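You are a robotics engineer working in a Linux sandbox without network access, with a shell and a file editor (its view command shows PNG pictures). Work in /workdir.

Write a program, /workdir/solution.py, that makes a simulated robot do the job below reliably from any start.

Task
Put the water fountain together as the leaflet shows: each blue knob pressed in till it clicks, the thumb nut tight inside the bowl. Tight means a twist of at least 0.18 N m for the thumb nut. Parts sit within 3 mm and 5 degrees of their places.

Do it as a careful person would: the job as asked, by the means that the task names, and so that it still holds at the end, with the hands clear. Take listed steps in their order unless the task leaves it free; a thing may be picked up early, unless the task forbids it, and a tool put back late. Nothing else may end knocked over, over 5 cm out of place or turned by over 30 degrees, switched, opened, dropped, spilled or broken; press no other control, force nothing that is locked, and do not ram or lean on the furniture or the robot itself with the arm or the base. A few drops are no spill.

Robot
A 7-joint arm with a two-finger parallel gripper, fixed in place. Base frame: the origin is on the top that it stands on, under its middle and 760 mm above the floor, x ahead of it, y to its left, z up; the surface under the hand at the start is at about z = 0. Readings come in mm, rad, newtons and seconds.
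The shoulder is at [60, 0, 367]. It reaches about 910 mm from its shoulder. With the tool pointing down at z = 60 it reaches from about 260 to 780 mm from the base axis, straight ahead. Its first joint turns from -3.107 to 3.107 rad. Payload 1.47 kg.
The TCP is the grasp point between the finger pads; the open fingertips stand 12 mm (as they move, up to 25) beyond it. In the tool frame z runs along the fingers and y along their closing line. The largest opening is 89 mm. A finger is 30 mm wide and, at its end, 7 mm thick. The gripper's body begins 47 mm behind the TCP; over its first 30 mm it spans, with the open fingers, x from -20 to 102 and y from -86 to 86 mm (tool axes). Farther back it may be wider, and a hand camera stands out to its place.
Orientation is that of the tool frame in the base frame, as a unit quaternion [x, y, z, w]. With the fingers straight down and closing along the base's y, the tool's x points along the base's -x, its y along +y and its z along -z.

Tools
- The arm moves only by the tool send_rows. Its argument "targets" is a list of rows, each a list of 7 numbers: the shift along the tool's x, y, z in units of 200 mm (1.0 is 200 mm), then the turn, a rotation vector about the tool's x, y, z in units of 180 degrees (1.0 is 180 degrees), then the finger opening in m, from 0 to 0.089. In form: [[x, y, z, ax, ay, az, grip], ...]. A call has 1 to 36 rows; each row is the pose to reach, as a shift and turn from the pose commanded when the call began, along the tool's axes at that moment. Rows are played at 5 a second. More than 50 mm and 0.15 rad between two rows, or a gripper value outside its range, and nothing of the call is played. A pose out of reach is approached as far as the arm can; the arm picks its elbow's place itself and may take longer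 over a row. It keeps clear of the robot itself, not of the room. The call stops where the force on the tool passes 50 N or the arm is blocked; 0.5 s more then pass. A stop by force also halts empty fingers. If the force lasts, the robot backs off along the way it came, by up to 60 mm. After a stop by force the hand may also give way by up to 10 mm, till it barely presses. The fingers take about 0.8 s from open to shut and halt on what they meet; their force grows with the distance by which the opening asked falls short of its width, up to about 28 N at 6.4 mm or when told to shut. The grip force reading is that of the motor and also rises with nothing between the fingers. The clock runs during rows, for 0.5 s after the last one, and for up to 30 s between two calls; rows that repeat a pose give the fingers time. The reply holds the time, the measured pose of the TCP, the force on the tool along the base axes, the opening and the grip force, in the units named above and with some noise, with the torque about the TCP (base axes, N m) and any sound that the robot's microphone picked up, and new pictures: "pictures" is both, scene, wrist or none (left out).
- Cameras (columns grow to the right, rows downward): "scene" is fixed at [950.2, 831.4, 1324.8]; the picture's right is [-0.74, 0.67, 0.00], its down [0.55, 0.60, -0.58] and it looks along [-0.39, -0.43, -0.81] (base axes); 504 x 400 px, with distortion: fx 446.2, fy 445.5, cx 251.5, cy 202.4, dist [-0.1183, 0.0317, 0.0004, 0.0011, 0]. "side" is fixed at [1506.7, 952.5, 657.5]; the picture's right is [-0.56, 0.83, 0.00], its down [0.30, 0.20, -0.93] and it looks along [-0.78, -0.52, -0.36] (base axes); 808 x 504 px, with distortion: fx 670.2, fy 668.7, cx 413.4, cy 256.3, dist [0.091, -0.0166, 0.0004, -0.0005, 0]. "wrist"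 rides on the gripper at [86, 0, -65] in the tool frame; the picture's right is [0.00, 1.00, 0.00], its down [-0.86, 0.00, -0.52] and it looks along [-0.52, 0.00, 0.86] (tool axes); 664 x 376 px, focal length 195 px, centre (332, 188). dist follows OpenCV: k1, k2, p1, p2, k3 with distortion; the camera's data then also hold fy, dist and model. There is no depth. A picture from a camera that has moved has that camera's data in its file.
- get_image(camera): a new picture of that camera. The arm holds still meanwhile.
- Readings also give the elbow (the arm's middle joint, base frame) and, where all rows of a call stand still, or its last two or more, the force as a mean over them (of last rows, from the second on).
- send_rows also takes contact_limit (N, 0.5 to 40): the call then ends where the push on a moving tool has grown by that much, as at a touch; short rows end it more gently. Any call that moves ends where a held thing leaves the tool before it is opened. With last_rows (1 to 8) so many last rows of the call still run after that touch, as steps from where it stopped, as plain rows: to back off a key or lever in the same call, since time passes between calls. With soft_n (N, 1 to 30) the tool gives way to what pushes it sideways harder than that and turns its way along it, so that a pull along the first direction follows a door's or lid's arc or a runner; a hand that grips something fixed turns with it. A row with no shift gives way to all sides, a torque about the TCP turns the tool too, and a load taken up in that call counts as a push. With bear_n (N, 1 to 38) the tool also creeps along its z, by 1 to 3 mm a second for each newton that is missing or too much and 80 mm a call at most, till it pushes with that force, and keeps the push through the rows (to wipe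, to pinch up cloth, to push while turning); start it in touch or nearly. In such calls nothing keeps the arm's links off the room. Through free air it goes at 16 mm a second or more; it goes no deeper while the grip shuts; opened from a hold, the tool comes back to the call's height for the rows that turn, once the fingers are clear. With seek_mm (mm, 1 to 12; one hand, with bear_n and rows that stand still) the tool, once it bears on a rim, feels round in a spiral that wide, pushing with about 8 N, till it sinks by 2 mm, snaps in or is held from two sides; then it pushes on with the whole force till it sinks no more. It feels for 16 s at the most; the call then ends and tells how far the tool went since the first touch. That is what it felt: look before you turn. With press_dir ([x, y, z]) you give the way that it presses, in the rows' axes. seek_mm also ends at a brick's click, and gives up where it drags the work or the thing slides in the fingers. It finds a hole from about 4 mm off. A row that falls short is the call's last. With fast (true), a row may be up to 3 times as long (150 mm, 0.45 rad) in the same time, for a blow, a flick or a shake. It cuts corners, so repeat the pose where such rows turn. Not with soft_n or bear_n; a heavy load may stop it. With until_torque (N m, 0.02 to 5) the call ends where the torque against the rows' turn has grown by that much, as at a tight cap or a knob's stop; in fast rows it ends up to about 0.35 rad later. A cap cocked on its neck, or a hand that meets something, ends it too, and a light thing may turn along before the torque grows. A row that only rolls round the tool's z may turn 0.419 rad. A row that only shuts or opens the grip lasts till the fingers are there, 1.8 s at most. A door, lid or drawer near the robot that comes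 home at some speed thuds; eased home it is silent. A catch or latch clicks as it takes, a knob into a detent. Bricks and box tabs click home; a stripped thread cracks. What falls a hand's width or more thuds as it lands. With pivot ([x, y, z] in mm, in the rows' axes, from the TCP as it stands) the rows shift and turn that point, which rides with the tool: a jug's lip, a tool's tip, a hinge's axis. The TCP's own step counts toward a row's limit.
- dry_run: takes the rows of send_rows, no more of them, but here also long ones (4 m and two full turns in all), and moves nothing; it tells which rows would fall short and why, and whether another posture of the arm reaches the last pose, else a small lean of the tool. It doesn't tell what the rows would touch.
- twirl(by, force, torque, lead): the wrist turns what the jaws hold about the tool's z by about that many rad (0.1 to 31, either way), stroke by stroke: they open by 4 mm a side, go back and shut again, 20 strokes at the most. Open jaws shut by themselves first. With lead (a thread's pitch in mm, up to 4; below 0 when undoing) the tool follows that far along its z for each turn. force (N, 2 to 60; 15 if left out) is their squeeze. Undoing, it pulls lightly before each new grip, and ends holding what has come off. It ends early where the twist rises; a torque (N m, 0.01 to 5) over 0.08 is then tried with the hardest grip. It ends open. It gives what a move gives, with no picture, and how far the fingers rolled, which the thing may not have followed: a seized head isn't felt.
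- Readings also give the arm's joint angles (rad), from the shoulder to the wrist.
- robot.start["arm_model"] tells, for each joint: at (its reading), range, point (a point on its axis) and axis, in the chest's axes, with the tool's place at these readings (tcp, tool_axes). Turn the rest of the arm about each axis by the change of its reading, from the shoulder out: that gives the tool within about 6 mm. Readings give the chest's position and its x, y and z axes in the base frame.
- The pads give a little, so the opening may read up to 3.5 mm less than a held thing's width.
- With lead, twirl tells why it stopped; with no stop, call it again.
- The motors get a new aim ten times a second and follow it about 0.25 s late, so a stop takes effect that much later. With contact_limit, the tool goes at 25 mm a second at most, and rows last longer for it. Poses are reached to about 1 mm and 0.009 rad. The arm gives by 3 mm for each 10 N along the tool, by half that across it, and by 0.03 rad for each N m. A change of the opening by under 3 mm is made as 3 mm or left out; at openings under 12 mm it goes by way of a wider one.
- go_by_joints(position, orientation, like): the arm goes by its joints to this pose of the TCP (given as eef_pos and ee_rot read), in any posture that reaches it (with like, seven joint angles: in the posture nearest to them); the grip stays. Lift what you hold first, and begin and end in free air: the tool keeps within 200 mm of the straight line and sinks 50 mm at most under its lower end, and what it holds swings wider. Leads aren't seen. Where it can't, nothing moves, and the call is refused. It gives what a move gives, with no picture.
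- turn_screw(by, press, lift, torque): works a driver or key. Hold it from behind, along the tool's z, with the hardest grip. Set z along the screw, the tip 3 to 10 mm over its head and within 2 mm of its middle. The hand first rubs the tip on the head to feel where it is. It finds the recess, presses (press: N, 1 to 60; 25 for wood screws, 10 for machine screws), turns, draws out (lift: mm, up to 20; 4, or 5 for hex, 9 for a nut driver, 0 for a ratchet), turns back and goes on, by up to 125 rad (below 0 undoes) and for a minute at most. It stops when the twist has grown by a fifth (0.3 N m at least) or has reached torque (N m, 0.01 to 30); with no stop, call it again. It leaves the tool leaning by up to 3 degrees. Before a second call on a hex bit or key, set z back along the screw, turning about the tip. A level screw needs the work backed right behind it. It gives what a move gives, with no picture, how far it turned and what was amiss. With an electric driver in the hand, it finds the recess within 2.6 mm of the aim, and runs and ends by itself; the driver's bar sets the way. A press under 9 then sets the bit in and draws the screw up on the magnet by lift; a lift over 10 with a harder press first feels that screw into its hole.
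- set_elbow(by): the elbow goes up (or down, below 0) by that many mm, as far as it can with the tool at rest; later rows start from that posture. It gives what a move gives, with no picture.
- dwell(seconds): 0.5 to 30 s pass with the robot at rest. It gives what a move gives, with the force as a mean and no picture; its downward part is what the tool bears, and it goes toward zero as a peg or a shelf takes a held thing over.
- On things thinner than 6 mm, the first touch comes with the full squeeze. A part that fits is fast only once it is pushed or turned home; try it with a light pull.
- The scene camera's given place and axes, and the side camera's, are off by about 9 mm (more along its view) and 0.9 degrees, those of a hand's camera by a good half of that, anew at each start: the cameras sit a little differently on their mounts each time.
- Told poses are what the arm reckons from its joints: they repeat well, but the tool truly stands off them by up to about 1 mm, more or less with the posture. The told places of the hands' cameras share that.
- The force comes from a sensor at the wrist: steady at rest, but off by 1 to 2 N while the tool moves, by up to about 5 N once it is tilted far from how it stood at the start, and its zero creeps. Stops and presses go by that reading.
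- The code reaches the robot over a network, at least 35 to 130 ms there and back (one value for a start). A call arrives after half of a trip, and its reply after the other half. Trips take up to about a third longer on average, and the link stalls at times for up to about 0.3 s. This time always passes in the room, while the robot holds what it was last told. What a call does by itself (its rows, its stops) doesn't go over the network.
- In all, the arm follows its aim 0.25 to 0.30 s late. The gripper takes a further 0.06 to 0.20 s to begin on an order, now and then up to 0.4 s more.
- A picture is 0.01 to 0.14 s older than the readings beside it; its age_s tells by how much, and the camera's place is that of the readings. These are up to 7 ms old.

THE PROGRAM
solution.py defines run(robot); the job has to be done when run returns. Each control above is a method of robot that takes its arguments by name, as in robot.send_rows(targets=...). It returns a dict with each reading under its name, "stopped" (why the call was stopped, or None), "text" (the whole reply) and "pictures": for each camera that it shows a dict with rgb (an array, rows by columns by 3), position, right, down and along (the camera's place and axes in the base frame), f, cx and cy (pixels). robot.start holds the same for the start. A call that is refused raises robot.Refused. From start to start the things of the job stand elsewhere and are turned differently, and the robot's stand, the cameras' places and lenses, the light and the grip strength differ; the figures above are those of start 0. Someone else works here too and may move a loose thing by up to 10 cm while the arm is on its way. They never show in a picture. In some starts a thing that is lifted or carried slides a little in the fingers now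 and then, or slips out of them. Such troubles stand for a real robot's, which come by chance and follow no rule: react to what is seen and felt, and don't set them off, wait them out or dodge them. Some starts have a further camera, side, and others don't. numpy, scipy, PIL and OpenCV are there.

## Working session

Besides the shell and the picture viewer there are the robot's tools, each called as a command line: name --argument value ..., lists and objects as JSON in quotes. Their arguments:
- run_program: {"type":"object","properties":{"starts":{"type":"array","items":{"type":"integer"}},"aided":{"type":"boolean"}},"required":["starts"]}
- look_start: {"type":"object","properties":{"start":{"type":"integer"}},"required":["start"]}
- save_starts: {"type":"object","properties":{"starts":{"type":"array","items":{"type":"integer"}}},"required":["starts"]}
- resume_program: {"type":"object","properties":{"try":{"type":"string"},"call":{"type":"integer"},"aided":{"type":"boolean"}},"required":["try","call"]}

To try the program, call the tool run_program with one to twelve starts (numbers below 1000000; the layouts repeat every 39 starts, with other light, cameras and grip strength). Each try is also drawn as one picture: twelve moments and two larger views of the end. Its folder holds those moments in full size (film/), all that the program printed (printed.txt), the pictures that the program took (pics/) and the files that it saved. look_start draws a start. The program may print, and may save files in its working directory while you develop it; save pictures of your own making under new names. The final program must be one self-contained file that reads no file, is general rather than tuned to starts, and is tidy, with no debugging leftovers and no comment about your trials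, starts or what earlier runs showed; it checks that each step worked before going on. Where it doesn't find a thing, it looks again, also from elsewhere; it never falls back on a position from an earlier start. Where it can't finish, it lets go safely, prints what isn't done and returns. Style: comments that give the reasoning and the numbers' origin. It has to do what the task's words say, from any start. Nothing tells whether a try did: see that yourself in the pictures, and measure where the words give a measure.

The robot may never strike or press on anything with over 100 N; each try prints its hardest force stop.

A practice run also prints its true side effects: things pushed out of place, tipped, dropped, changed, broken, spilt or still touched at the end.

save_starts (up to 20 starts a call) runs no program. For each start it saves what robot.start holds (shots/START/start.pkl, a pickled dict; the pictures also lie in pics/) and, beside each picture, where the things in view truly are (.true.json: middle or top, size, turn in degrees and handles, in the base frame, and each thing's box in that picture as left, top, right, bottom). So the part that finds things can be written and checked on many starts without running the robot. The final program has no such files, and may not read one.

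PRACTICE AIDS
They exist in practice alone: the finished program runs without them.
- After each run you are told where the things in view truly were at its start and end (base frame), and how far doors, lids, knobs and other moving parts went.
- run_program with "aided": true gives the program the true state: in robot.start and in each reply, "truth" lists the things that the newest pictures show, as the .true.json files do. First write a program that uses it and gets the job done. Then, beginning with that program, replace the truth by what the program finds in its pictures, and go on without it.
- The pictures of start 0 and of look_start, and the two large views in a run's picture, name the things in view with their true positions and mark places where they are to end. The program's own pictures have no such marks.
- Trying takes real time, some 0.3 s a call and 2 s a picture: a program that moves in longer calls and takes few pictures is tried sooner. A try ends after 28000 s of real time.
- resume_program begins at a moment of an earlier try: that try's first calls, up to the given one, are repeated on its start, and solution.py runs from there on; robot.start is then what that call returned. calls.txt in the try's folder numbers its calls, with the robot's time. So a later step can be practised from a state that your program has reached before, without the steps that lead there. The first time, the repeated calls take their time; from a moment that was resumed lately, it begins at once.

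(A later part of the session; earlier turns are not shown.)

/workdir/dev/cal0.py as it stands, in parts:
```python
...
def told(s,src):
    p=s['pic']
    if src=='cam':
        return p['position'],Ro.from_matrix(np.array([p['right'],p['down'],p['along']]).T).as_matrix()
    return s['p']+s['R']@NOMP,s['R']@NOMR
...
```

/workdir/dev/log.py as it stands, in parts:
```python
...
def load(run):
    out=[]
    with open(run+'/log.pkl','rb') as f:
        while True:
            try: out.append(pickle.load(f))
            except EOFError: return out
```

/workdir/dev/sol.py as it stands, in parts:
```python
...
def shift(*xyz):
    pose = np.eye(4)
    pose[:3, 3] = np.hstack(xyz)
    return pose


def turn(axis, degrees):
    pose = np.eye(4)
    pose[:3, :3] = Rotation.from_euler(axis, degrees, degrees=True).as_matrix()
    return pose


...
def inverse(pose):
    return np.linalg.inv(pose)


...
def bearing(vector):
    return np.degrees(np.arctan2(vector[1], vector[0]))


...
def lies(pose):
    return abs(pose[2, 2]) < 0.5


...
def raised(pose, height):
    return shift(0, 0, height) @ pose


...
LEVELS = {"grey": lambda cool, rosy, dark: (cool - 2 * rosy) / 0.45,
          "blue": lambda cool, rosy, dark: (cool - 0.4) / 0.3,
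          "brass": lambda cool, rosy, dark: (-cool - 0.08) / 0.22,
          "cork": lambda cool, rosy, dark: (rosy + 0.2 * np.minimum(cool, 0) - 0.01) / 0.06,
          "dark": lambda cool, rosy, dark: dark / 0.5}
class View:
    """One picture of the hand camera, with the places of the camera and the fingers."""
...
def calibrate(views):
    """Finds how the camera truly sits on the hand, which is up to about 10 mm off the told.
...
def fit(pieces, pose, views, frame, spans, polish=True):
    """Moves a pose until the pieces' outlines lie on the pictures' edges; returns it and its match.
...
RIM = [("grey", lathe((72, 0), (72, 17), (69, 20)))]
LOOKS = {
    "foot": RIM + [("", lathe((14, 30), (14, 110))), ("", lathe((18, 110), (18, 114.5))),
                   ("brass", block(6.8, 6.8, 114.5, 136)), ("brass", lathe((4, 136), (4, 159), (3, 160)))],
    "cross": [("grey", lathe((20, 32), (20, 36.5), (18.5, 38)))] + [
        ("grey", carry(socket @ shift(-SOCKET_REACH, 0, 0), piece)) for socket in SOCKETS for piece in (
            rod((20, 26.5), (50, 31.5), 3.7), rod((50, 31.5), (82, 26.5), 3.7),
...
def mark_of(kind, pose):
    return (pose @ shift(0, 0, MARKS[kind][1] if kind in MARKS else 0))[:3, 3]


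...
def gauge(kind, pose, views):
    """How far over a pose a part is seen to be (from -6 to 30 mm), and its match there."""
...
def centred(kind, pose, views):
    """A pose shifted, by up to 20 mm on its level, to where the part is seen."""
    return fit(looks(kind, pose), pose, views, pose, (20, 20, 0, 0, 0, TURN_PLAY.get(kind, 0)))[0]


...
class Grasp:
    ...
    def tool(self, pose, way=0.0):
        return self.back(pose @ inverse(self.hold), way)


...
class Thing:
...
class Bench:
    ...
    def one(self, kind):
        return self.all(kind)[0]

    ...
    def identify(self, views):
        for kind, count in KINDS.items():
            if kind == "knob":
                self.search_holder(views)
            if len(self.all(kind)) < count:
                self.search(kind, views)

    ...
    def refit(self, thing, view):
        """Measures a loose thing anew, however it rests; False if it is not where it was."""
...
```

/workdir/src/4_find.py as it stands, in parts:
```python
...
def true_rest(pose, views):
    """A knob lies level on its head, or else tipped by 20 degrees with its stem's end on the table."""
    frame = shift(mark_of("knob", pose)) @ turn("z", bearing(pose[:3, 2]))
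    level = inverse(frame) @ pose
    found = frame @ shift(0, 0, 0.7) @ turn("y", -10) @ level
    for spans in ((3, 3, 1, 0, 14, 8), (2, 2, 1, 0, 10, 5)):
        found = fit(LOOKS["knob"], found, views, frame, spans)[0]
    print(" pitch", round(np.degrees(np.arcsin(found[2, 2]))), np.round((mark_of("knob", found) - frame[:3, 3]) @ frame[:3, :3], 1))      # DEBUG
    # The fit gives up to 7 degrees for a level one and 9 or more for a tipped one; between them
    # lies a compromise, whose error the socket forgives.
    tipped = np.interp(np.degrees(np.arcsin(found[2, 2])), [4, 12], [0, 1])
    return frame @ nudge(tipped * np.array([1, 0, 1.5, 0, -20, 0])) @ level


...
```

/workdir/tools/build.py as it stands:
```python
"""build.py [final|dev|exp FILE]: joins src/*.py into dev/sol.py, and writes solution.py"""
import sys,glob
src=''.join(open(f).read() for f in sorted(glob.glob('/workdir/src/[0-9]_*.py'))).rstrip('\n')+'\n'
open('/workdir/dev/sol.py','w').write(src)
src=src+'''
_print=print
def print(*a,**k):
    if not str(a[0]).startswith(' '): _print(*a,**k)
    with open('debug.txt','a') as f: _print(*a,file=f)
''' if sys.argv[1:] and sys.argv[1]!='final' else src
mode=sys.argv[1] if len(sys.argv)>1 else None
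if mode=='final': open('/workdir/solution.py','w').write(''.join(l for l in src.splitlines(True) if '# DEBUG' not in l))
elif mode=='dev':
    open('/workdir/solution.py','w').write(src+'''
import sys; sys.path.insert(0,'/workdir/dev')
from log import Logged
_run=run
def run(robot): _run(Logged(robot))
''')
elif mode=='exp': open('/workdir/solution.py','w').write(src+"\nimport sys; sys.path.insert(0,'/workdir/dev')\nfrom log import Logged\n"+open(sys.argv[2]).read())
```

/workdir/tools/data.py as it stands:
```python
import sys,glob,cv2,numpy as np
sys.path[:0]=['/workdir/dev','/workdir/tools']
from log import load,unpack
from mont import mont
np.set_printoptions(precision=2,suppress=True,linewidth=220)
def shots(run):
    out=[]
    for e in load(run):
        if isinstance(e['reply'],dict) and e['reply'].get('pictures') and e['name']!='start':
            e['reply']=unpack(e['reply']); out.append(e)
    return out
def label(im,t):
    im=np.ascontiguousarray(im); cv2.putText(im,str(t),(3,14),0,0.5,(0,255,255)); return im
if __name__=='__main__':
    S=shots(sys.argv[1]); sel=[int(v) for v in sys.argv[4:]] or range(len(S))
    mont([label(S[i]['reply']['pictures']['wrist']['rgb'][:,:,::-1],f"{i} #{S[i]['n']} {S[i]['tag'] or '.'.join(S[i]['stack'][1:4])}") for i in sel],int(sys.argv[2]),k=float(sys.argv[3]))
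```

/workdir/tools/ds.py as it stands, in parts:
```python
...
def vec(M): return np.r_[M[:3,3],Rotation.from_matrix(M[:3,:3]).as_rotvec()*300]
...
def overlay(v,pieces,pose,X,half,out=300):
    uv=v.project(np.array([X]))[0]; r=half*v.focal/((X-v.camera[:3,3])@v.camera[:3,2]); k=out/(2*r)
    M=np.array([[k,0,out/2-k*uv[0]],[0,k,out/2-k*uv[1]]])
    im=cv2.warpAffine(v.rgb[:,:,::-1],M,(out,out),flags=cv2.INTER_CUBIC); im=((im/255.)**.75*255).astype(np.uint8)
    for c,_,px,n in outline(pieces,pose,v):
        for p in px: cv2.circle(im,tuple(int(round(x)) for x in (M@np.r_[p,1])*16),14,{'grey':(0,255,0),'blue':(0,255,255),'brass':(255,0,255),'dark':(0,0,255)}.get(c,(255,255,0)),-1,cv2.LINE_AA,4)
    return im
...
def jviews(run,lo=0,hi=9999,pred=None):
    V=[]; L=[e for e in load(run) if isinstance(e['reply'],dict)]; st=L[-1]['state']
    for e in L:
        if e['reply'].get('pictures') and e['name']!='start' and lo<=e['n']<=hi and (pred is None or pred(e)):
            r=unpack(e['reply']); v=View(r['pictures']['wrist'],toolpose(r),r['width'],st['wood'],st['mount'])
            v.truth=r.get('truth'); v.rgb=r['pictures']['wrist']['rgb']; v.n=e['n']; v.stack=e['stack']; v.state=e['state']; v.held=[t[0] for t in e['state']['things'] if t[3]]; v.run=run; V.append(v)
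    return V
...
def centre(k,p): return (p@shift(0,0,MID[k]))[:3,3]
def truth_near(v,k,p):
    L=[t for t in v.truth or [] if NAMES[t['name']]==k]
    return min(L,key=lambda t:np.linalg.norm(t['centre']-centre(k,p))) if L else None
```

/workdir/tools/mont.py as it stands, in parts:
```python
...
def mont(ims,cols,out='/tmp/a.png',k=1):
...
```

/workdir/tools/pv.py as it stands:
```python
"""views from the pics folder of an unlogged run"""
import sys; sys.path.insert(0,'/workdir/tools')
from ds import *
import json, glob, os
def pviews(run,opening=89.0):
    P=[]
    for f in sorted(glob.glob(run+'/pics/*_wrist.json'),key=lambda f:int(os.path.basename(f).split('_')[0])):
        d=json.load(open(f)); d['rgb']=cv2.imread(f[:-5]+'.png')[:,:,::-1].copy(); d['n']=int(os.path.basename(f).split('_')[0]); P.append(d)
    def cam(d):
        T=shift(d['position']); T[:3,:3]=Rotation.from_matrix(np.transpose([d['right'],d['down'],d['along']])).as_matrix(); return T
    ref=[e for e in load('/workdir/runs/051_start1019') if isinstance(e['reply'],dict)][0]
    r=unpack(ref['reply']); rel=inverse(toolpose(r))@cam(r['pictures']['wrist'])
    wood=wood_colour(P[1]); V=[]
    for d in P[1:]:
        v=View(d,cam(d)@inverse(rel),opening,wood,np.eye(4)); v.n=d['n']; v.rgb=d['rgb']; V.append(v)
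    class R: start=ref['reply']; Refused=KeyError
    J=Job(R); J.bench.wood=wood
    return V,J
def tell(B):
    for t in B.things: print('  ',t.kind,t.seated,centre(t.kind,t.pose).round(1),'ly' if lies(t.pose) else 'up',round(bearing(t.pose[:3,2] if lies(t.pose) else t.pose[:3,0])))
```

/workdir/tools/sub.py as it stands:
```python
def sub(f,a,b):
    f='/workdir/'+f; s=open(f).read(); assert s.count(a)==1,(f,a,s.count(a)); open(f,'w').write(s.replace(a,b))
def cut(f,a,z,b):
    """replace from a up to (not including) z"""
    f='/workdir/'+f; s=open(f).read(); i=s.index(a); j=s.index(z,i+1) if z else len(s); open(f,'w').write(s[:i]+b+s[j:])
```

```bash
cd /workdir; cat runs/052_start1017/debug.txt; python tools/tr.py runs/052_start1017 22 75 | cut -c1-170
```

```text
 foot [-0.3 -1.5] 0.54
 sockets 0.31 [-0.4 -2. ]
choose 1 False [array([278.5, 209.6,  11.3])]
choose 2 True [array([278.1, 211.9,  11.3])]
 near knob [0.57 0.58]
 pitch 2 [0.1 0.4 0.4]
 sockets 0.34 [0.  0.4]
choose 3 True [array([ 545. , -125. ,   11.3])]
 replan knob
 sockets 0.34 [-0.3  0.3]
choose 4 True [array([490.4, -52.1,  11.3])]
 near knob [0.56 0.63]
 pitch 3 [0.2 0.  0.1]
 over knob -1.9 13.1 0.0
 snap 18
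True
22 550s look_from.go.travel  [341.7  98.1 223.9] F [ 0.2 -1.   0.5] w 34.4  
23 551s look_from.look.send  [342.1  98.3 223.8] F [ 0.  -0.9  0.5] w 34.4  foot[ 0. -0.  0.] t0 y1.0
24 553s look_from.go.travel  [265.9 216.7 206. ] F [ 0.1 -1.   0.4] w 34.4  
25 554s travel.line.send  [266.2 216.4 175.5] F [ 0.  -1.3  0.7] w 34.4  
26 555s look_from.look.send  [266.3 216.5 175.8] F [ 0.1 -1.2  0.8] w 34.4  foot[ 0.4  2.  -0. ] t0 y0.6
27 558s travel.line.send  [266.1 216.4 220.4] F [ 0.3 -1.3  0.6] w 34.4  
28 560s look_from.go.travel  [260.9 222.8 215.3] F [-0.1 -0.7  1.2] w 34.4  
29 562s look_from.go.travel  [262.1 227.8 211. ] F [ 0.3 -0.8  0.7] w 34.4  
30 563s look_from.go.travel  [270.9 234.5 208.6] F [ 0.  -1.1  0.6] w 34.4  
31 565s look_from.go.travel  [285.2 246.9 209.5] F [ 0.1 -0.8  0.6] w 34.4  
32 567s look_from.go.travel  [301.9 267.1 213.2] F [-0.3 -0.6  0.9] w 34.4  
33 569s look_from.go.travel  [317.2 297.8 220. ] F [ 0.4 -1.1  0.2] w 34.4  
34 570s travel.line.send  [317.1 297.8 130.6] F [ 0.4 -0.8  0.7] w 34.4  
35 571s look_from.look.send  [317.2 297.5 130.3] F [ 0.5 -0.8  0.6] w 34.4  foot[ 0.4  2.  -0. ] t0 y0.6
36 572s travel.line.send  [317.3 297.8 190.8] F [ 0.4 -1.1  0.4] w 34.4  
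37 573s take.go.travel  [247.5 258.1 190.4] F [ 0.4 -0.7  0.3] w 34.4  
38 574s travel.line.send  [248.3 257.1 130. ] F [ 0.3 -1.3  0.3] w 34.4  
39 576s take.jaws.send  [247.6 257.4 129.9] F [ 0.4 -0.9  0.4] w 45.1  
40 576s take.look.send  [247.6 257.4 129.9] F [ 0.4 -0.9  0.4] w 45.1  foot[ 0.4  2.  -0. ] t0 y0.6
41 578s take.line.send  [248.9 258.5 129.8] F [ 0.2 -0.8  0.3] w 45.1  
42 583s take.line.send {'contact_limit': 6} [248.7 258.3  60.4] F [ 0.3 -0.9  0.7] w 45.1  
43 584s take.look.send  [248.7 258.2  60.5] F [ 0.2 -0.9  0.6] w 45.1  foot[ 0.4  2.  -0. ] t0 y0.6
44 585s take.line.send  [248.  257.5  60.4] F [ 0.2 -0.9  0.7] w 45.1  
45 589s take.line.send {'contact_limit': 6} [269.4 220.9  29.4] F [ 0.3 -0.7  0.5] w 45.1  
46 590s take.jaws.send  [269.4 222.   29.8] F [ 0.2 -0.   1.8] w 26.5  
47 592s <genexpr>.line.send  [247.7 257.5  60.1] F [ 0.3 -0.9  0. ] w 26.5  
48 594s <genexpr>.line.send  [247.9 257.6 130.4] F [ 0.4 -1.2  0.4] w 26.5  
49 596s travel.line.send  [248.3 257.7 280.1] F [ 0.5 -1.3  0.2] w 26.5  
50 598s lower.go.travel  [291.5 220.1 237.8] F [ 0.5 -1.   0.9] w 26.5  
51 600s lower.go.travel  [375.4 185.4 228.8] F [ 0.2 -1.1  0.7] w 26.5  
52 602s lower.go.travel  [489.5  76.3 246.8] F [ 0.1 -1.   0.4] w 26.5  
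53 604s lower.go.travel  [ 542.3 -138.   280.2] F [ 0.  -0.6  0.1] w 26.5  
54 605s travel.line.send  [ 542.6 -138.1  133.6] F [ 0.6 -1.2  0. ] w 26.5  
55 613s lower.line.send {'contact_limit': 4} [ 542.7 -138.9   34.2] F [-0.1 -1.1  0.9] w 26.5 stopped in row 36: the force on the tool changed by as much as was asked; th
56 614s release.jaws.send  [ 542.5 -138.5   34.9] F [ 0.9 -0.7  2.4] w 45.1  
57 617s release.line.send  [ 542.4 -138.8  139.8] F [ 0.  -0.9  0.3] w 44.7  
58 619s look_from.go.travel  [471.4  13.3 203.5] F [-0.2 -0.8  0.2] w 44.7  
59 620s look_from.go.travel  [341.7  95.6 223.7] F [ 0.3 -0.7  0.5] w 44.7  
60 622s look_from.look.send  [341.4  96.3 223.8] F [ 0.4 -0.8  0.4] w 44.7  foot[ 0.4  2.  -0. ] t0 y0.6
61 624s look_from.go.travel  [395.5  68.5 229.2] F [ 0.3 -1.   0.5] w 44.7  
62 626s look_from.go.travel  [449.1  32.2 225.5] F [ 0.  -0.9  0.5] w 44.7  
63 627s look_from.go.travel  [499.2 -11.7 212.6] F [ 0.3 -0.9  0.6] w 44.7  
64 629s look_from.go.travel  [543.2 -62.7 191.7] F [ 0.6 -0.6  0.8] w 44.7  
65 631s look_from.go.travel  [ 580.6 -118.8  165.4] F [ 0.  -0.9  0.6] w 44.7  
66 632s look_from.go.travel  [ 607.2 -177.8  136.1] F [ 0.1 -1.3  0.5] w 44.7  
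67 633s look_from.look.send  [ 607.2 -177.5  136.3] F [ 0.2 -0.8  0.6] w 44.7  foot[ 0.4  2.  -0. ] t0 y0.6
68 635s take.go.travel  [ 555.2 -115.4  136.3] F [ 0.6 -0.9  0.4] w 44.7  
69 636s take.jaws.send  [ 555.8 -116.1  136.4] F [ 0.3 -0.8  0.4] w 34.9  
70 637s take.look.send  [ 555.8 -116.1  136.3] F [ 0.3 -0.8  0.4] w 34.9  foot[ 0.4  2.  -0. ] t0 y0.6
71 639s look_from.go.travel  [525.1 -71.1 161.6] F [ 0.2 -0.7  0.2] w 34.9  
72 641s look_from.go.travel  [492.3 -29.6 183.9] F [ 0.7 -1.4  0.7] w 34.9  
73 642s look_from.go.travel  [454.5   9.1 201.1] F [ 0.1 -0.9  0.3] w 34.9  
74 644s look_from.go.travel  [416.9  43.3 214.8] F [ 0.4 -1.   0.4] w 34.9  
75 646s look_from.go.travel  [379.3  72.7 222.1] F [ 0.3 -0.9  0.4] w 34.9  
```

```bash
cd /workdir && cat > /tmp/i.py <<'E'
"""collects the views of each take of a lying knob, with the true tilt"""
import sys; sys.path.insert(0,'/workdir/tools')
from ds import *
part=int(sys.argv[1]); R=[]; t0=time.time()
for f in sorted(glob.glob('/workdir/runs/0[2-5]*/log.pkl'))[::-1][part::2]:
    run=os.path.dirname(f)
    if time.time()-t0>480: break
    try: V=jviews(run,pred=lambda e:e['stack'] and e['state'] and 'take' in e['stack'])
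    except Exception as x: continue
    L=[e for e in load(run) if isinstance(e['reply'],dict) and e['state']]
    for a,b,c in zip(V,V[1:],V[2:]):
        if not('look_from' in a.stack and 'look_from' not in b.stack and 'look_from' not in c.stack and c.n-b.n<5 and c.truth): continue
        nxt=[e for e in L if e['n']==c.n+1]
        if not nxt: continue
        K=[p for k,p,s,h in nxt[0]['state']['things'] if k=='knob' and lies(p)]
        if not K: continue
        p=min(K,key=lambda p:np.linalg.norm(mark_of('knob',p)[:2]-c.tool[:2,3])); t=truth_near(c,'knob',p)
        if t is None or np.linalg.norm(t['centre']-centre('knob',p))>8: continue
        vs=[]
        for v in (a,b,c):
            vs.append(dict(rgb=cv2.imencode('.png',v.rgb)[1],told=v.told,camera=v.camera,tool=v.tool,opening=v.opening,f=v.focal,mid=v.middle))
        R.append(dict(run=run[-13:],n=c.n,pose=p,tilt=t['tilt'],centre=t['centre'],wood=L[-1]['state']['wood'],views=vs))
pickle.dump(R,open(f'/tmp/i{part}.pkl','wb'))
E
(timeout 570 python /tmp/i.py 0 & sleep 2; timeout 570 python /tmp/i.py 1; wait); cat > /tmp/j.py <<'E'
import sys; sys.path.insert(0,'/workdir/tools')
from ds import *
R=pickle.load(open('/tmp/i0.pkl','rb'))+pickle.load(open('/tmp/i1.pkl','rb'))
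def mk(r):
    V=[]
    for d in r['views']:
        T=d['told']; pic=dict(position=T[:3,3],right=T[:3,0],down=T[:3,1],along=T[:3,2],f=d['f'],cx=d['mid'][0]+.5,cy=d['mid'][1]+.5,rgb=cv2.imdecode(d['rgb'],1))
        v=View(pic,d['tool'],d['opening'],r['wood'],np.eye(4)); v.camera=d['camera']; v.rgb=pic['rgb']; V.append(v)
    return V
def pitch(pose,views):
    frame = shift(mark_of("knob", pose)) @ turn("z", bearing(pose[:3, 2]))
    level = inverse(frame) @ pose
    found = frame @ shift(0, 0, 0.7) @ turn("y", -10) @ level
    for spans in ((3, 3, 1, 0, 14, 8), (2, 2, 1, 0, 10, 5)):
        found = fit(LOOKS["knob"], found, views, frame, spans)[0]
    return np.degrees(np.arcsin(found[2, 2]))
if __name__=='__main__':
    new=sol.LEVELS['blue']; O=[]
    for r in R:
        V=mk(r); row=[r['tilt']]
        for lv in (lambda c,r,d:(c-.5)/.5,new):
            sol.LEVELS['blue']=lv
            for v in V: v.shares={}
            row.append(pitch(r['pose'],V))
        O.append(row)
    O=np.array(O); pickle.dump(O,open('/tmp/j.pkl','wb'))
    for name,sel in (('level',O[:,0]>85),('tipped',O[:,0]<=85)):
        print(name,sel.sum()); print(np.percentile(O[sel],[0,2,10,50,90,98,100],axis=0).T)
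    for r,o in zip(R,O):
        if (o[0]>85 and o[1:].max()>6) or (o[0]<=85 and o[1:].min()<11): print(r['run'],r['n'],o)
E
timeout 500 python /tmp/j.py
```

```text
level 334
[[ 90.    90.    90.    90.    90.    90.    90.  ]
 [ -9.37  -5.65  -4.28  -0.4    5.59   8.63  11.42]
 [-12.45  -8.17  -4.23  -0.38   5.17   7.81   9.56]]
tipped 42
[[70.   70.   70.   70.   70.   70.   70.  ]
 [ 7.67  8.19  9.86 14.82 19.   20.6  20.89]
 [ 7.36  8.38 10.52 14.71 19.3  20.99 21.4 ]]
/048_start470 188 [90.    7.04  6.64]
/046_start460 217 [90.    6.56  6.51]
/044_start455 187 [90.    7.53  7.54]
/044_start453 92 [90.    6.3   6.51]
/044_start453 157 [90.    8.16  7.76]
/044_start453 222 [90.    7.67  7.7 ]
/042_start450 215 [90.    5.66  7.14]
/042_start447 159 [90.   10.73  4.47]
/042_start447 184 [70.    8.31  8.6 ]
/042_start445 233 [90.    6.07  7.38]
/041_start414 136 [90.    7.26  7.3 ]
/041_start414 226 [90.    6.43  6.57]
/039_start404 170 [90.    8.69 -1.38]
/039_start404 195 [70.    7.67  7.36]
/039_start404 262 [90.    6.73  8.57]
/030_start266 221 [90.    6.11  6.76]
/026_start251 298 [90.    5.7   6.62]
/024_start216 104 [70.    9.2   9.11]
/024_start214 220 [70.    9.78 12.57]
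/023_start211 531 [70.   10.65 10.86]
051_start1019 175 [90.   11.42  9.56]
/046_start463 134 [ 90.    8.5 -12. ]
/046_start463 160 [70.   11.48 10.48]
/046_start463 285 [90.    7.44  6.62]
/046_start461 227 [90.    6.09  5.82]
/044_start454 221 [90.    5.7   7.27]
/042_start448 211 [90.    6.11  6.12]
/041_start413 184 [90.   10.29  3.35]
/039_start399 283 [70.    8.58  9.09]
/031_start317 203 [90.    9.07  9.15]
/030_start302 218 [90.    7.63  7.91]
/030_start300 216 [90.    8.62  8.88]
/030_start300 280 [90.    7.97  7.24]
/029_start295 356 [90.    8.66  7.93]
/028_start270 174 [90.    6.87  7.34]
/028_start270 238 [90.    9.09  9.08]
/026_start252 194 [90.    8.23  7.52]
/024_start215 315 [70.   10.62 11.24]
```

```bash
cd /workdir && python - <<'E'
import sys; sys.path.insert(0,'tools')
from sub import *
sub('src/4_find.py','''    # The fit gives up to 7 degrees for a level one and 9 or more for a tipped one; between them
    # lies a compromise, whose error the socket forgives.
    tipped = np.interp(np.degrees(np.arcsin(found[2, 2])), [4, 12], [0, 1])''','''    # The fit gives 0 degrees for a level one and 15 for a tipped one, each give or take 4; between
    # them lies a compromise, whose error the socket forgives.
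    tipped = np.interp(np.degrees(np.arcsin(found[2, 2])), [5, 13], [0, 1])''')
E
ls /tmp/t2.py && timeout 560 python /tmp/t2.py 2>&1 | tail -45 | cut -c1-200; python tools/build.py final; awk 'length>108' solution.py; python -m pyflakes solution.py 2>&1 | head; cp solution.py dev/final_v4.py; md5sum solution.py
```

```text
/tmp/t2.py
0 9 knob:F-1.4 knob:F-1.8 nut:F-0.7
1 21 knob:L-3.3 knob:NONE[158. 182.]['lid']
2 1 knob:L-2.5
3 1 bowl:T-2.6 nut:L-2.4
4 2 knob:F-3.0 nut:L-3.8
5 2 knob:F-1.7 nut:L-2.3
6 1 knob:L-2.0 knob:L-2.9 nut:L-2.7
7 3 knob:L-2.0 knob:L-2.3 knob:L-2.5 knob:F-3.9
8 4 knob:F-1.4
9 2 knob:L-2.3 knob:F-1.1
10 3 knob:L-2.7 knob:L-3.5 knob:F-2.5
11 2 knob:F-1.1 nut:L-3.2
14 7 knob:F-0.3 knob:F-2.2 nut:F-0.4
15 1 knob:L-2.1 knob:L-2.6 knob:L-2.7 nut:L-2.3
16 4 knob:L-4.5 knob:F-0.8 nut:L-3.0
17 20 knob:F-1.0 knob:F-1.1 knob:F-1.8 knob:F-2.5 nut:F-0.3
18 5 knob:L-2.1 knob:F-0.3 knob:F-2.0 nut:L-3.1
19 2 knob:L-2.1 knob:F-0.3 nut:L-3.4
20 1 knob:L-2.9
21 1 knob:L-1.8 knob:L-3.2 knob:L-3.4 knob:L-2.8
22 1 knob:L-2.3
23 1 knob:L-1.8 knob:L-2.1 nut:L-1.9
24 11 knob:L-2.4 knob:F-0.3 knob:F-1.4 knob:F-2.3
25 3 knob:F-3.4
26 3 knob:L-2.5 knob:F-0.7 nut:L-2.1
27 2 knob:F-1.7 nut:L-2.7
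28 10 knob:F-0.9 knob:F-1.4 nut:F-0.2
29 3 nut:F-0.5
30 7 knob:L-3.5 knob:F-1.3 knob:F-2.3 nut:F-0.7
31 3 knob:L-2.8 knob:F-1.4
32 3 knob:L-4.0 knob:F-1.5
33 1 knob:L-2.5 nut:L-1.8
34 2 knob:L-3.2 knob:L-3.8 knob:F-0.3 nut:L-4.2
35 1 knob:L-1.9 nut:L-2.6
36 6 knob:L-2.2 knob:F-1.7 knob:F-2.5
37 1 knob:L-1.9 knob:L-2.3
38 2 nut:F-0.7
python3.13: No module named pyflakes
0c0994e8fcbf85400558c52e115b9164  solution.py
```

run_program --starts '[1022,1023,1024,1025,1058,1056]'

```text
start 1022: the program ran to its end; ended at 922 s after 460 calls; force stops 0; side effects: none; picture: runs/053_start1022/film.png
truly, at the start (base frame, mm): fountain foot middle [369.0, -2.0, 80.0], turned 86.0 degrees; tap cross middle [399.0, -213.0, 19.0], turned 133.0 degrees; cork washer middle [378.0, -289.0, 4.0], turned 125.0 degrees; glass bowl middle [245.0, -290.0, 38.0], turned 89.0 degrees; ice sieve middle [385.0, 325.0, 16.0], turned 90.0 degrees; domed lid middle [430.0, 162.0, 33.0], turned 90.0 degrees; tap knob middle [297.0, 115.0, 12.0], turned 144.0 degrees; tap knob middle [275.0, 476.0, 12.0], turned 177.0 degrees; tap knob middle [317.0, 494.0, 12.0], turned 120.0 degrees; tap knob middle [379.0, 426.0, 12.0], turned 172.0 degrees; thumb nut middle [386.0, -430.0, 16.0], turned 114.0 degrees
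truly, at the end (base frame, mm): fountain foot middle [368.0, -2.0, 80.0], turned 86.0 degrees; tap cross middle [369.0, -1.0, 118.0], turned 176.0 degrees; cork washer middle [369.0, -2.0, 141.0], turned -165.0 degrees; glass bowl middle [369.0, -1.0, 182.0], turned -170.0 degrees; ice sieve middle [370.0, -1.0, 220.0], turned 41.0 degrees; domed lid middle [370.0, -1.0, 248.0], turned 72.0 degrees; tap knob middle [277.0, 4.0, 142.0], turned 85.0 degrees; tap knob middle [363.0, -93.0, 142.0], turned -19.0 degrees; tap knob middle [375.0, 90.0, 142.0], turned 26.0 degrees; tap knob middle [461.0, -7.0, 142.0], turned -4.0 degrees; thumb nut middle [368.0, -2.0, 174.0], turned 42.0 degrees
The fountain is put together.

start 1023: the program ran to its end; ended at 1011 s after 496 calls; force stops 0; side effects: none; picture: runs/053_start1023/film.png
truly, at the start (base frame, mm): fountain foot middle [372.0, 48.0, 80.0], turned 92.0 degrees; tap cross middle [390.0, -165.0, 19.0], turned 137.0 degrees; cork washer middle [473.0, -494.0, 4.0], turned 137.0 degrees; glass bowl middle [253.0, -256.0, 38.0], turned 84.0 degrees; ice sieve middle [385.0, 375.0, 16.0], turned 90.0 degrees; domed lid middle [430.0, 212.0, 33.0], turned 90.0 degrees; tap knob middle [311.0, 272.0, 12.0], turned 127.0 degrees; tap knob middle [269.0, 225.0, 12.0], turned 64.0 degrees; tap knob middle [260.0, 551.0, 12.0], turned 84.0 degrees; tap knob middle [319.0, 477.0, 12.0], turned 65.0 degrees; thumb nut middle [259.0, -410.0, 16.0], turned 124.0 degrees; knob holder middle [260.0, 390.0, 10.0], turned 180.0 degrees; leaflet middle [53.0, 481.0, 133.0], turned 69.0 degrees
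truly, at the end (base frame, mm): fountain foot middle [372.0, 48.0, 80.0], turned 92.0 degrees; tap cross middle [372.0, 48.0, 118.0], turned -178.0 degrees; cork washer middle [372.0, 47.0, 141.0], turned -134.0 degrees; glass bowl middle [372.0, 48.0, 182.0], turned -170.0 degrees; ice sieve middle [372.0, 48.0, 220.0], turned 47.0 degrees; domed lid middle [371.0, 48.0, 248.0], turned 79.0 degrees; tap knob middle [370.0, 140.0, 142.0], turned 31.0 degrees; tap knob middle [464.0, 50.0, 142.0], turned -33.0 degrees; tap knob middle [375.0, -44.0, 142.0], turned -58.0 degrees; tap knob middle [281.0, 45.0, 142.0], turned 122.0 degrees; thumb nut middle [372.0, 48.0, 174.0], turned 34.0 degrees
The fountain is put together.

start 1024: the program ran to its end; ended at 1055 s after 530 calls; force stops 1, the hardest at 50 N; side effects: none; picture: runs/053_start1024/film.png
truly, at the start (base frame, mm): fountain foot middle [350.0, 90.0, 80.0], turned 90.0 degrees; tap cross middle [365.0, -100.0, 19.0], turned 135.0 degrees; cork washer middle [199.0, -326.0, 4.0], turned -160.0 degrees; glass bowl middle [232.0, -197.0, 38.0], turned 102.0 degrees; ice sieve middle [335.0, 425.0, 16.0], turned 90.0 degrees; domed lid middle [374.0, 254.0, 33.0], turned 91.0 degrees; tap knob middle [251.0, 607.0, 12.0], turned -99.0 degrees; tap knob middle [205.0, 179.0, 12.0], turned 179.0 degrees; tap knob middle [277.0, 303.0, 11.0], turned -24.0 degrees; tap knob middle [319.0, 542.0, 12.0], turned 138.0 degrees; thumb nut middle [361.0, -390.0, 16.0], turned -89.0 degrees
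truly, at the end (base frame, mm): fountain foot middle [350.0, 90.0, 80.0], turned 89.0 degrees; tap cross middle [351.0, 90.0, 118.0], turned 179.0 degrees; cork washer middle [350.0, 90.0, 141.0], turned -41.0 degrees; glass bowl middle [351.0, 90.0, 182.0], turned -123.0 degrees; ice sieve middle [351.0, 90.0, 220.0], turned 31.0 degrees; domed lid middle [354.0, 91.0, 253.0], turned 71.0 degrees; tap knob middle [349.0, -2.0, 142.0], turned 86.0 degrees; tap knob middle [259.0, 91.0, 142.0], turned 89.0 degrees; tap knob middle [352.0, 182.0, 142.0], turned 105.0 degrees; tap knob middle [443.0, 89.0, 142.0], turned 14.0 degrees; thumb nut middle [350.0, 90.0, 174.0], turned 57.0 degrees
The fountain is put together.

start 1025: the program ran to its end; ended at 1183 s after 597 calls; force stops 0; side effects: none; picture: runs/053_start1025/film.png
truly, at the start (base frame, mm): fountain foot middle [380.0, 199.0, 80.0], turned 96.0 degrees; tap cross middle [415.0, 0.0, 19.0], turned 135.0 degrees; cork washer middle [382.0, -325.0, 4.0], turned -110.0 degrees; glass bowl middle [245.0, -130.0, 38.0], turned 90.0 degrees; ice sieve middle [385.0, 525.0, 16.0], turned 90.0 degrees; domed lid middle [425.0, 375.0, 33.0], turned 91.0 degrees; tap knob middle [318.0, 366.0, 12.0], turned 95.0 degrees; tap knob middle [402.0, 632.0, 12.0], turned 19.0 degrees; tap knob middle [262.0, 346.0, 12.0], turned 7.0 degrees; tap knob middle [299.0, 665.0, 12.0], turned -169.0 degrees; thumb nut middle [349.0, -195.0, 16.0], turned -146.0 degrees
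truly, at the end (base frame, mm): fountain foot middle [330.0, 209.0, 80.0], turned 92.0 degrees; tap cross middle [330.0, 209.0, 118.0], turned -178.0 degrees; cork washer middle [329.0, 209.0, 141.0], turned -19.0 degrees; glass bowl middle [329.0, 209.0, 182.0], turned -103.0 degrees; ice sieve middle [329.0, 209.0, 220.0], turned 67.0 degrees; domed lid middle [329.0, 209.0, 248.0], turned 76.0 degrees; tap knob middle [422.0, 212.0, 142.0], turned 16.0 degrees; tap knob middle [333.0, 117.0, 142.0], turned 17.0 degrees; tap knob middle [326.0, 300.0, 142.0], turned 47.0 degrees; tap knob middle [238.0, 205.0, 142.0], turned 122.0 degrees; thumb nut middle [330.0, 209.0, 174.0], turned 56.0 degrees
With the cross: the foot is not where it was.
With the nut: the arm did not get through (out of reach).
With the nut: the arm did not get through (out of reach).
The fountain is put together.

start 1058: the program ran to its end; ended at 1167 s after 608 calls; force stops 0; side effects: none; picture: runs/053_start1058/film.png
truly, at the start (base frame, mm): fountain foot middle [372.0, 200.0, 80.0], turned 89.0 degrees; tap cross middle [498.0, -14.0, 19.0], turned 161.0 degrees; cork washer middle [278.0, -168.0, 4.0], turned 103.0 degrees; glass bowl middle [265.0, -39.0, 38.0], turned 120.0 degrees; ice sieve middle [385.0, 525.0, 16.0], turned 90.0 degrees; domed lid middle [395.0, 367.0, 33.0], turned 95.0 degrees; tap knob middle [284.0, 383.0, 12.0], turned 81.0 degrees; tap knob middle [287.0, 317.0, 12.0], turned 106.0 degrees; tap knob middle [260.0, 568.0, 25.0], turned 90.0 degrees; tap knob middle [295.0, 667.0, 12.0], turned -44.0 degrees; thumb nut middle [256.0, -256.0, 16.0], turned -26.0 degrees
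truly, at the end (base frame, mm): fountain foot middle [289.0, 212.0, 80.0], turned 90.0 degrees; tap cross middle [290.0, 212.0, 118.0], turned -180.0 degrees; cork washer middle [290.0, 212.0, 141.0], turned -93.0 degrees; glass bowl middle [289.0, 212.0, 182.0], turned -105.0 degrees; ice sieve middle [291.0, 213.0, 220.0], turned 76.0 degrees; domed lid middle [291.0, 212.0, 248.0], turned 100.0 degrees; tap knob middle [290.0, 120.0, 142.0], turned -28.0 degrees; tap knob middle [289.0, 304.0, 142.0], turned 60.0 degrees; tap knob middle [382.0, 213.0, 142.0], turned 30.0 degrees; tap knob middle [198.0, 211.0, 142.0], turned 120.0 degrees; thumb nut middle [289.0, 212.0, 174.0], turned -160.0 degrees
With the cross: the foot is not where it was.
With the nut: a part slipped out of the fingers.
The fountain is put together.

start 1056: the program ran to its end; ended at 930 s after 456 calls; force stops 0; side effects: none; picture: runs/053_start1056/film.png
truly, at the start (base frame, mm): fountain foot middle [329.0, 147.0, 80.0], turned 88.0 degrees; tap cross middle [349.0, -55.0, 19.0], turned 139.0 degrees; cork washer middle [337.0, -320.0, 4.0], turned -113.0 degrees; glass bowl middle [229.0, -61.0, 38.0], turned 105.0 degrees; ice sieve middle [335.0, 475.0, 16.0], turned 90.0 degrees; domed lid middle [380.0, 312.0, 33.0], turned 90.0 degrees; tap knob middle [268.0, 374.0, 12.0], turned 130.0 degrees; tap knob middle [263.0, 306.0, 12.0], turned -40.0 degrees; tap knob middle [277.0, 625.0, 12.0], turned 138.0 degrees; tap knob middle [212.0, 625.0, 12.0], turned -45.0 degrees; thumb nut middle [189.0, -307.0, 16.0], turned 110.0 degrees; leaflet middle [3.0, 494.0, 133.0], turned 69.0 degrees; knob holder middle [210.0, 490.0, 10.0], turned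 180.0 degrees
truly, at the end (base frame, mm): fountain foot middle [329.0, 147.0, 80.0], turned 89.0 degrees; tap cross middle [329.0, 147.0, 118.0], turned 179.0 degrees; cork washer middle [330.0, 146.0, 141.0], turned -12.0 degrees; glass bowl middle [328.0, 147.0, 182.0], turned -121.0 degrees; ice sieve middle [329.0, 147.0, 220.0], turned 58.0 degrees; domed lid middle [329.0, 147.0, 248.0], turned 103.0 degrees; tap knob middle [421.0, 145.0, 142.0], turned -2.0 degrees; tap knob middle [331.0, 239.0, 142.0], turned 28.0 degrees; tap knob middle [237.0, 149.0, 142.0], turned 103.0 degrees; tap knob middle [327.0, 55.0, 142.0], turned -61.0 degrees; thumb nut middle [329.0, 147.0, 174.0], turned 76.0 degrees
With the sieve: the fingers closed to 0 mm on the sieve.
The fountain is put together.
```

View /workdir/runs/053_start1024/film.png

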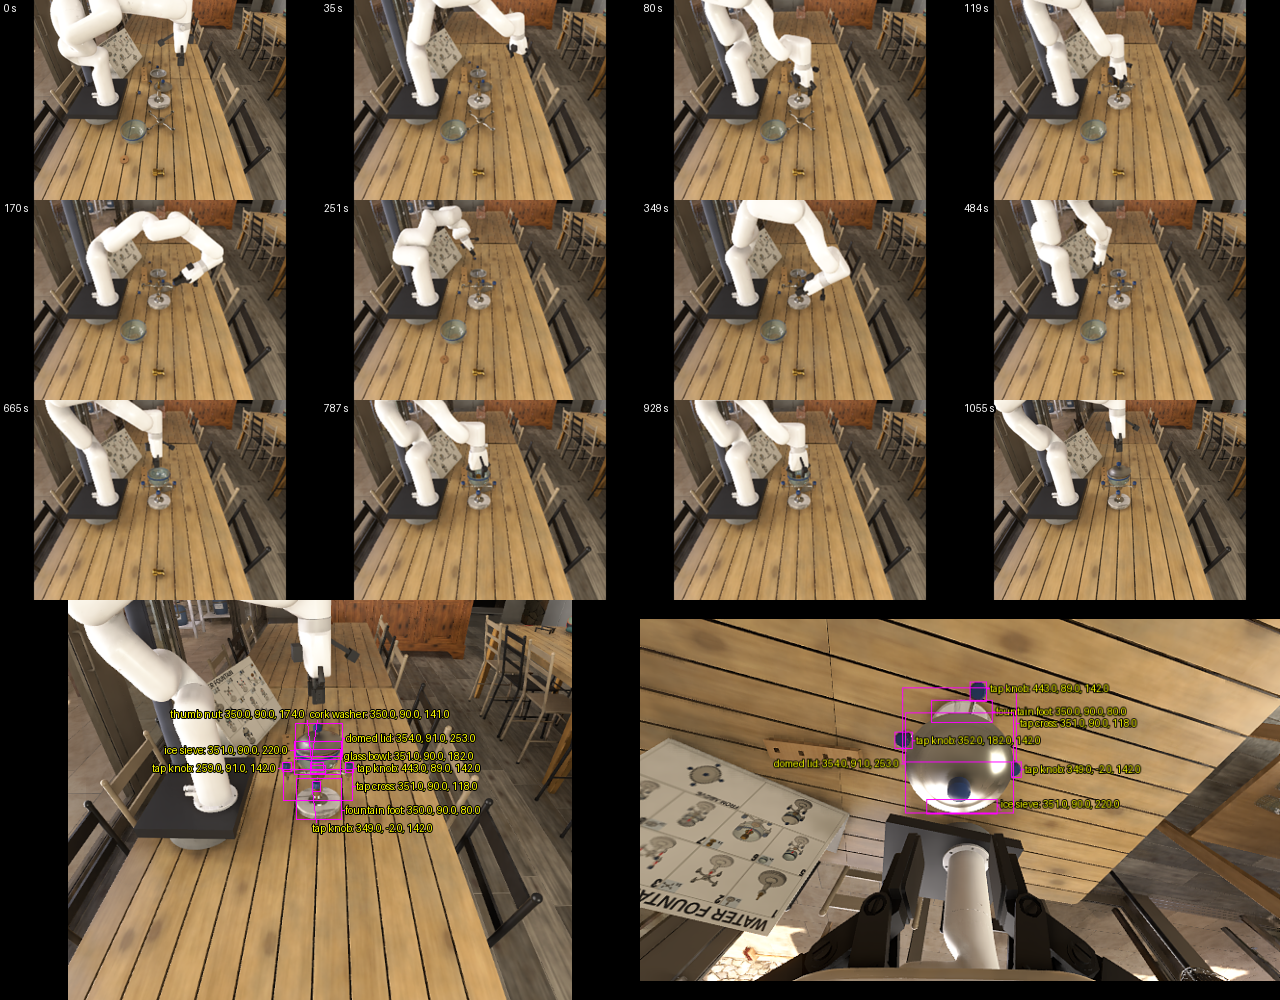

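```bash
cd /workdir && tail -45 runs/053_start1024/calls.txt | awk '{printf "%s:%s%s ",$1,$2,substr($4,1,1)}'; cat > /tmp/a2.py <<'E'
import sys; sys.path.insert(0,'/workdir/tools')
from pv import *
V,J=pviews('/workdir/runs/053_start1024'); B=J.bench
print([(v.n,*v.tool[:3,3].round(1).tolist()) for i,v in enumerate(V)][-14:])
mont([label(v.rgb[:,:,::-1],v.n) for v in V[-6:]],2,k=1)
E
python /tmp/a2.py
```

```text
486:979.7s 487:980.5s 488:981.3s 489:986.7s 490:987.5s 491:988.3s 492:991.2s 493:992.6s 494:993.9s 495:995.5s 496:997.5g 497:1000.3g 498:1001.0s 499:1005.6s 500:1008.2s 501:1008.9s 502:1010.3s 503:1011.3s 504:1012.0s 505:1012.9s 506:1014.7g 507:1016.5g 508:1018.4s 509:1019.2s 510:1020.0s 511:1025.4s 512:1026.2s 513:1027.0s 514:1030.0s 515:1031.3s 516:1032.5s 517:1034.0s 518:1035.9s 519:1038.0g 520:1039.7g 521:1041.2s 522:1045.5s 523:1048.1s 524:1048.9s 525:1050.1s 526:1051.1s 527:1051.8s 528:1052.7s 529:1054.0s 530:1055.4s [(443, 497.5, -249.5, 89.4), (451, 351.6, 88.6, 313.8), (455, 350.5, 89.8, 211.8), (534, 350.1, 90.5, 234.5), (540, 336.1, 425.3, 142.4), (543, 336.1, 425.0, 72.7), (551, 350.6, 89.9, 293.9), (554, 351.5, 90.4, 241.9), (557, 351.0, 90.1, 270.2), (562, 373.9, 253.1, 176.2), (565, 374.8, 253.6, 106.6), (575, 350.9, 90.2, 331.6), (578, 351.0, 90.3, 286.3), (581, 351.2, 90.6, 317.5)]
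```

View /tmp/a.png

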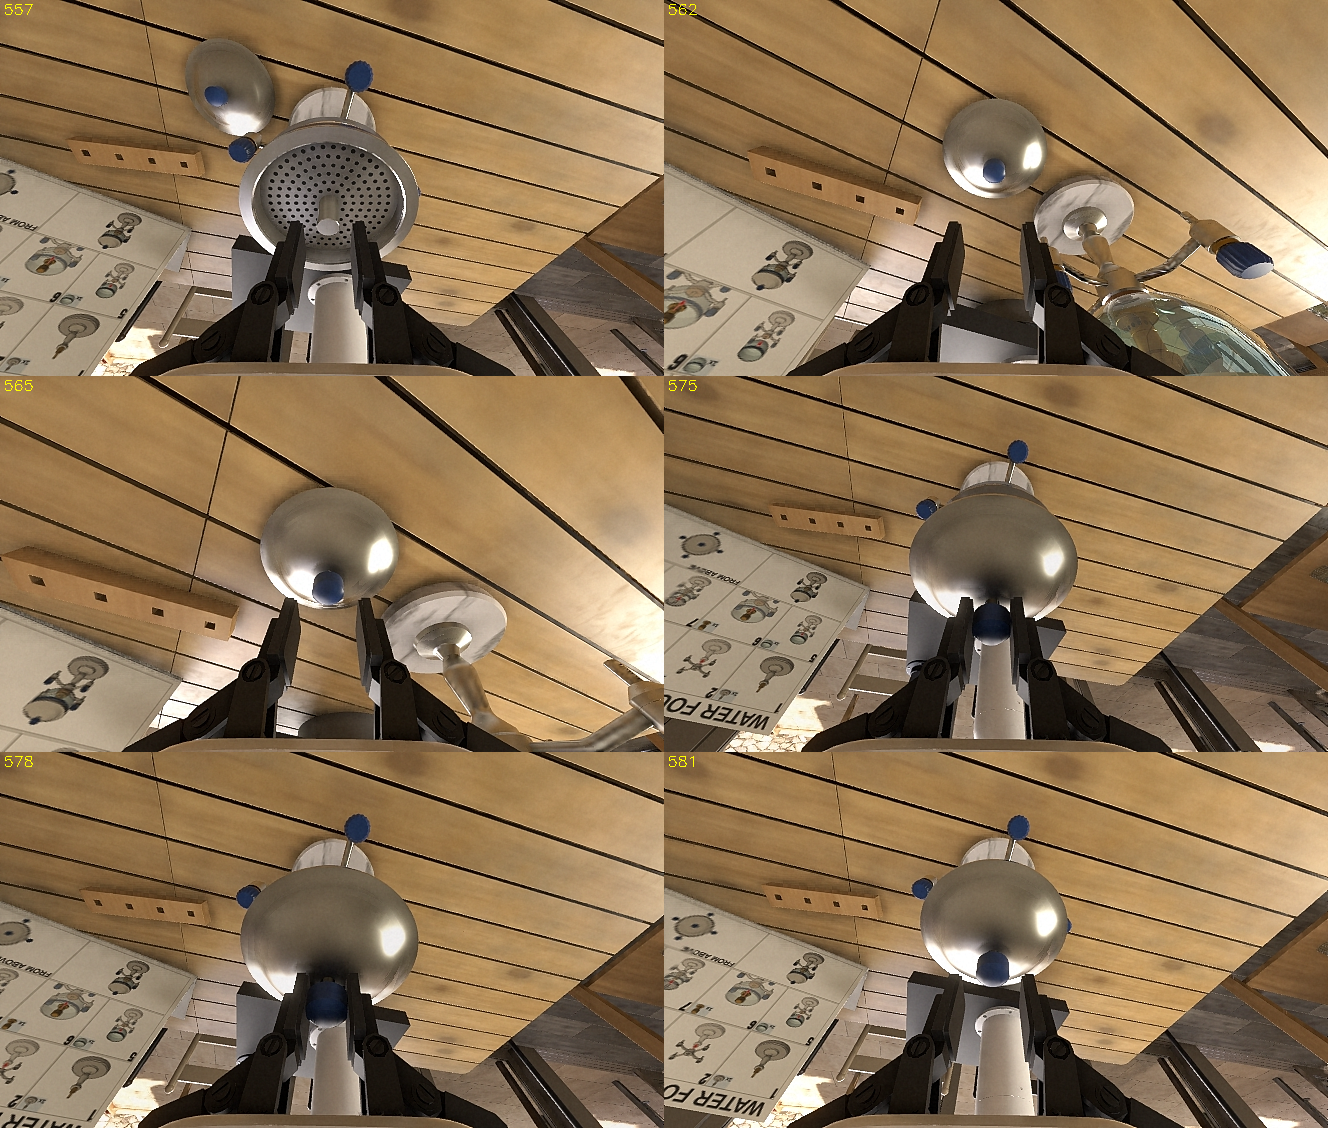

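```bash
cd /workdir && cat > /tmp/a2.py <<'E'
import sys; sys.path.insert(0,'/workdir/tools')
from pv import *
V,J=pviews('/workdir/runs/053_start1024'); B=J.bench
B.mount=calibrate(V[:10]); pickle.dump(B.mount,open('/workdir/dev/m1024.pkl','wb')); print(B.wood.tolist(),vec(B.mount))
for v in V: v.camera=v.told@B.mount
B.identify(V[:10]); tell(B)
foot=B.one('foot'); place = fit(RIM, foot.pose, V[6:10], foot.pose, (6, 6, 0, 0, 0, 0))[0][:3, 3]; print(place)
seat=shift(place[:2],216); ims=[]
for v,o in zip(V[-3:],(22,22,37)):
    v.opening=o; up=v.tool[2,3]-286.8 if o==22 else 0
    s=raised(seat,up)
    print(v.n,gauge('lid',s,[v]),(centred('lid',s,[v])-s)[:3,3])
    q=fit(LOOKS['lid'],s,[v],s,(5,5,6,0,0,0))[0]; print('  free',(q-s)[:3,3])
    ims.append(overlay(v,LOOKS['lid'],s,s[:3,3]+[0,0,30],90,440))
for lo in (-5,-4):
    t=Thing('lid',shift(374,254,0)); V[lo].opening=37; print(B.refit(t,V[lo]),t.pose[:3,3])
mont(ims,3)
E
python /tmp/a2.py; grep -h -B3 -A1 "The fountain is put" runs/0[345]*/debug.txt | grep -E "released" | awk '{printf "%s/%s ",$2,$4}'; echo; grep -h -B6 "The fountain is put" runs/04[4-9]*/debug.txt | grep -E "over lid"| awk '{printf "%s/%s/%s ",$3,$4,$5}'
```

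```text
[0.4412897532697348, 0.34128708399171165, 0.21742316273855367] [ 4.71 -5.44 -7.08 -0.98 -4.41  0.43]
   foot True [350.9  90.6  80. ] up 0
   lid False [375.  254.4  32.5] up 0
   cross False [ 365.1 -101.    19. ] up -45
   bowl False [ 231.9 -197.9   37.5] up 0
   sieve False [336.1 425.3  16. ] up 0
   nut False [ 362.4 -389.9   15.5] ly -177
   holder False [224.4 415.5  10. ] up 97
   washer False [ 199.6 -326.1    4. ] up 0
   knob False [205.5 179.7  11.3] ly -2
   knob False [252.  606.6  11.3] ly 85
   knob False [319.9 542.1  11.3] ly -45
   knob False [278.6 302.8  11.3] ly 74
   leaflet False [111.8 551.1  -0. ] up 74
[350.98  89.93   0.  ]
575 (np.float64(1.5550431955862223), np.float32(0.24262811)) [ 1.39 -1.15  0.  ]
  free [1.98 0.92 1.79]
578 (np.float64(6.945657806216445), np.float32(0.32945657)) [-1.24 -0.44  0.  ]
  free [5.55 1.31 7.68]
581 (np.float64(3.83145432140401), np.float32(0.2514986)) [ 3.1  -0.93 -0.  ]
  free [4.03 1.06 4.81]
False [374. 254.   0.]
False [374. 254.   0.]
1.2/ 0.4/ 0.2/ 0.1/ 1.2/ 0.6/ 0.2/ 1.5/ 1.2/ -0.6/ 1.3/ -0.6/ 1.6/1.2 0.7/2.5 0.6/0.8 0.2/0.4 1.0/1.2 0.9/1.3 0.4/0.8 0.2/1.4 1.5/0.9 0.0/0.6 0.5/0.5 1.1/0.8 0.5/0.5 0.7/0.4 0.2/1.2 1.7/0.3 -0.2/0.5 0.4/1.3 -0.9/1.6 0.7/1.4 0.7/0.5 0.6/0.5 0.1/0.3 0.6/0.5 2.4/1.6 -0.9/1.3 0.7/0.6 1.4/0.9 1.2/0.7 -0.1/1.3 0.3/1.3 1.3/1.3 -0.6/1.3 -1.1/1.1 -0.4/0.7 1.2/0.8 0.9/0.5 1.4/0.2 
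0.4/0.6/0.19 -2.9/9.2/0.17 -0.0/0.2/0.23 -0.5/0.5/0.15 0.3/1.5/0.16 -1.9/-0.7/0.21 0.1/0.7/0.16 -0.3/8.9/0.15 0.2/1.1/0.2 -0.2/0.3/0.18 -0.1/0.5/0.18 -0.4/1.0/0.15 -0.3/0.5/0.25 -0.1/10.8/0.16 -1.2/-0.0/0.18 0.2/0.8/0.2 
```

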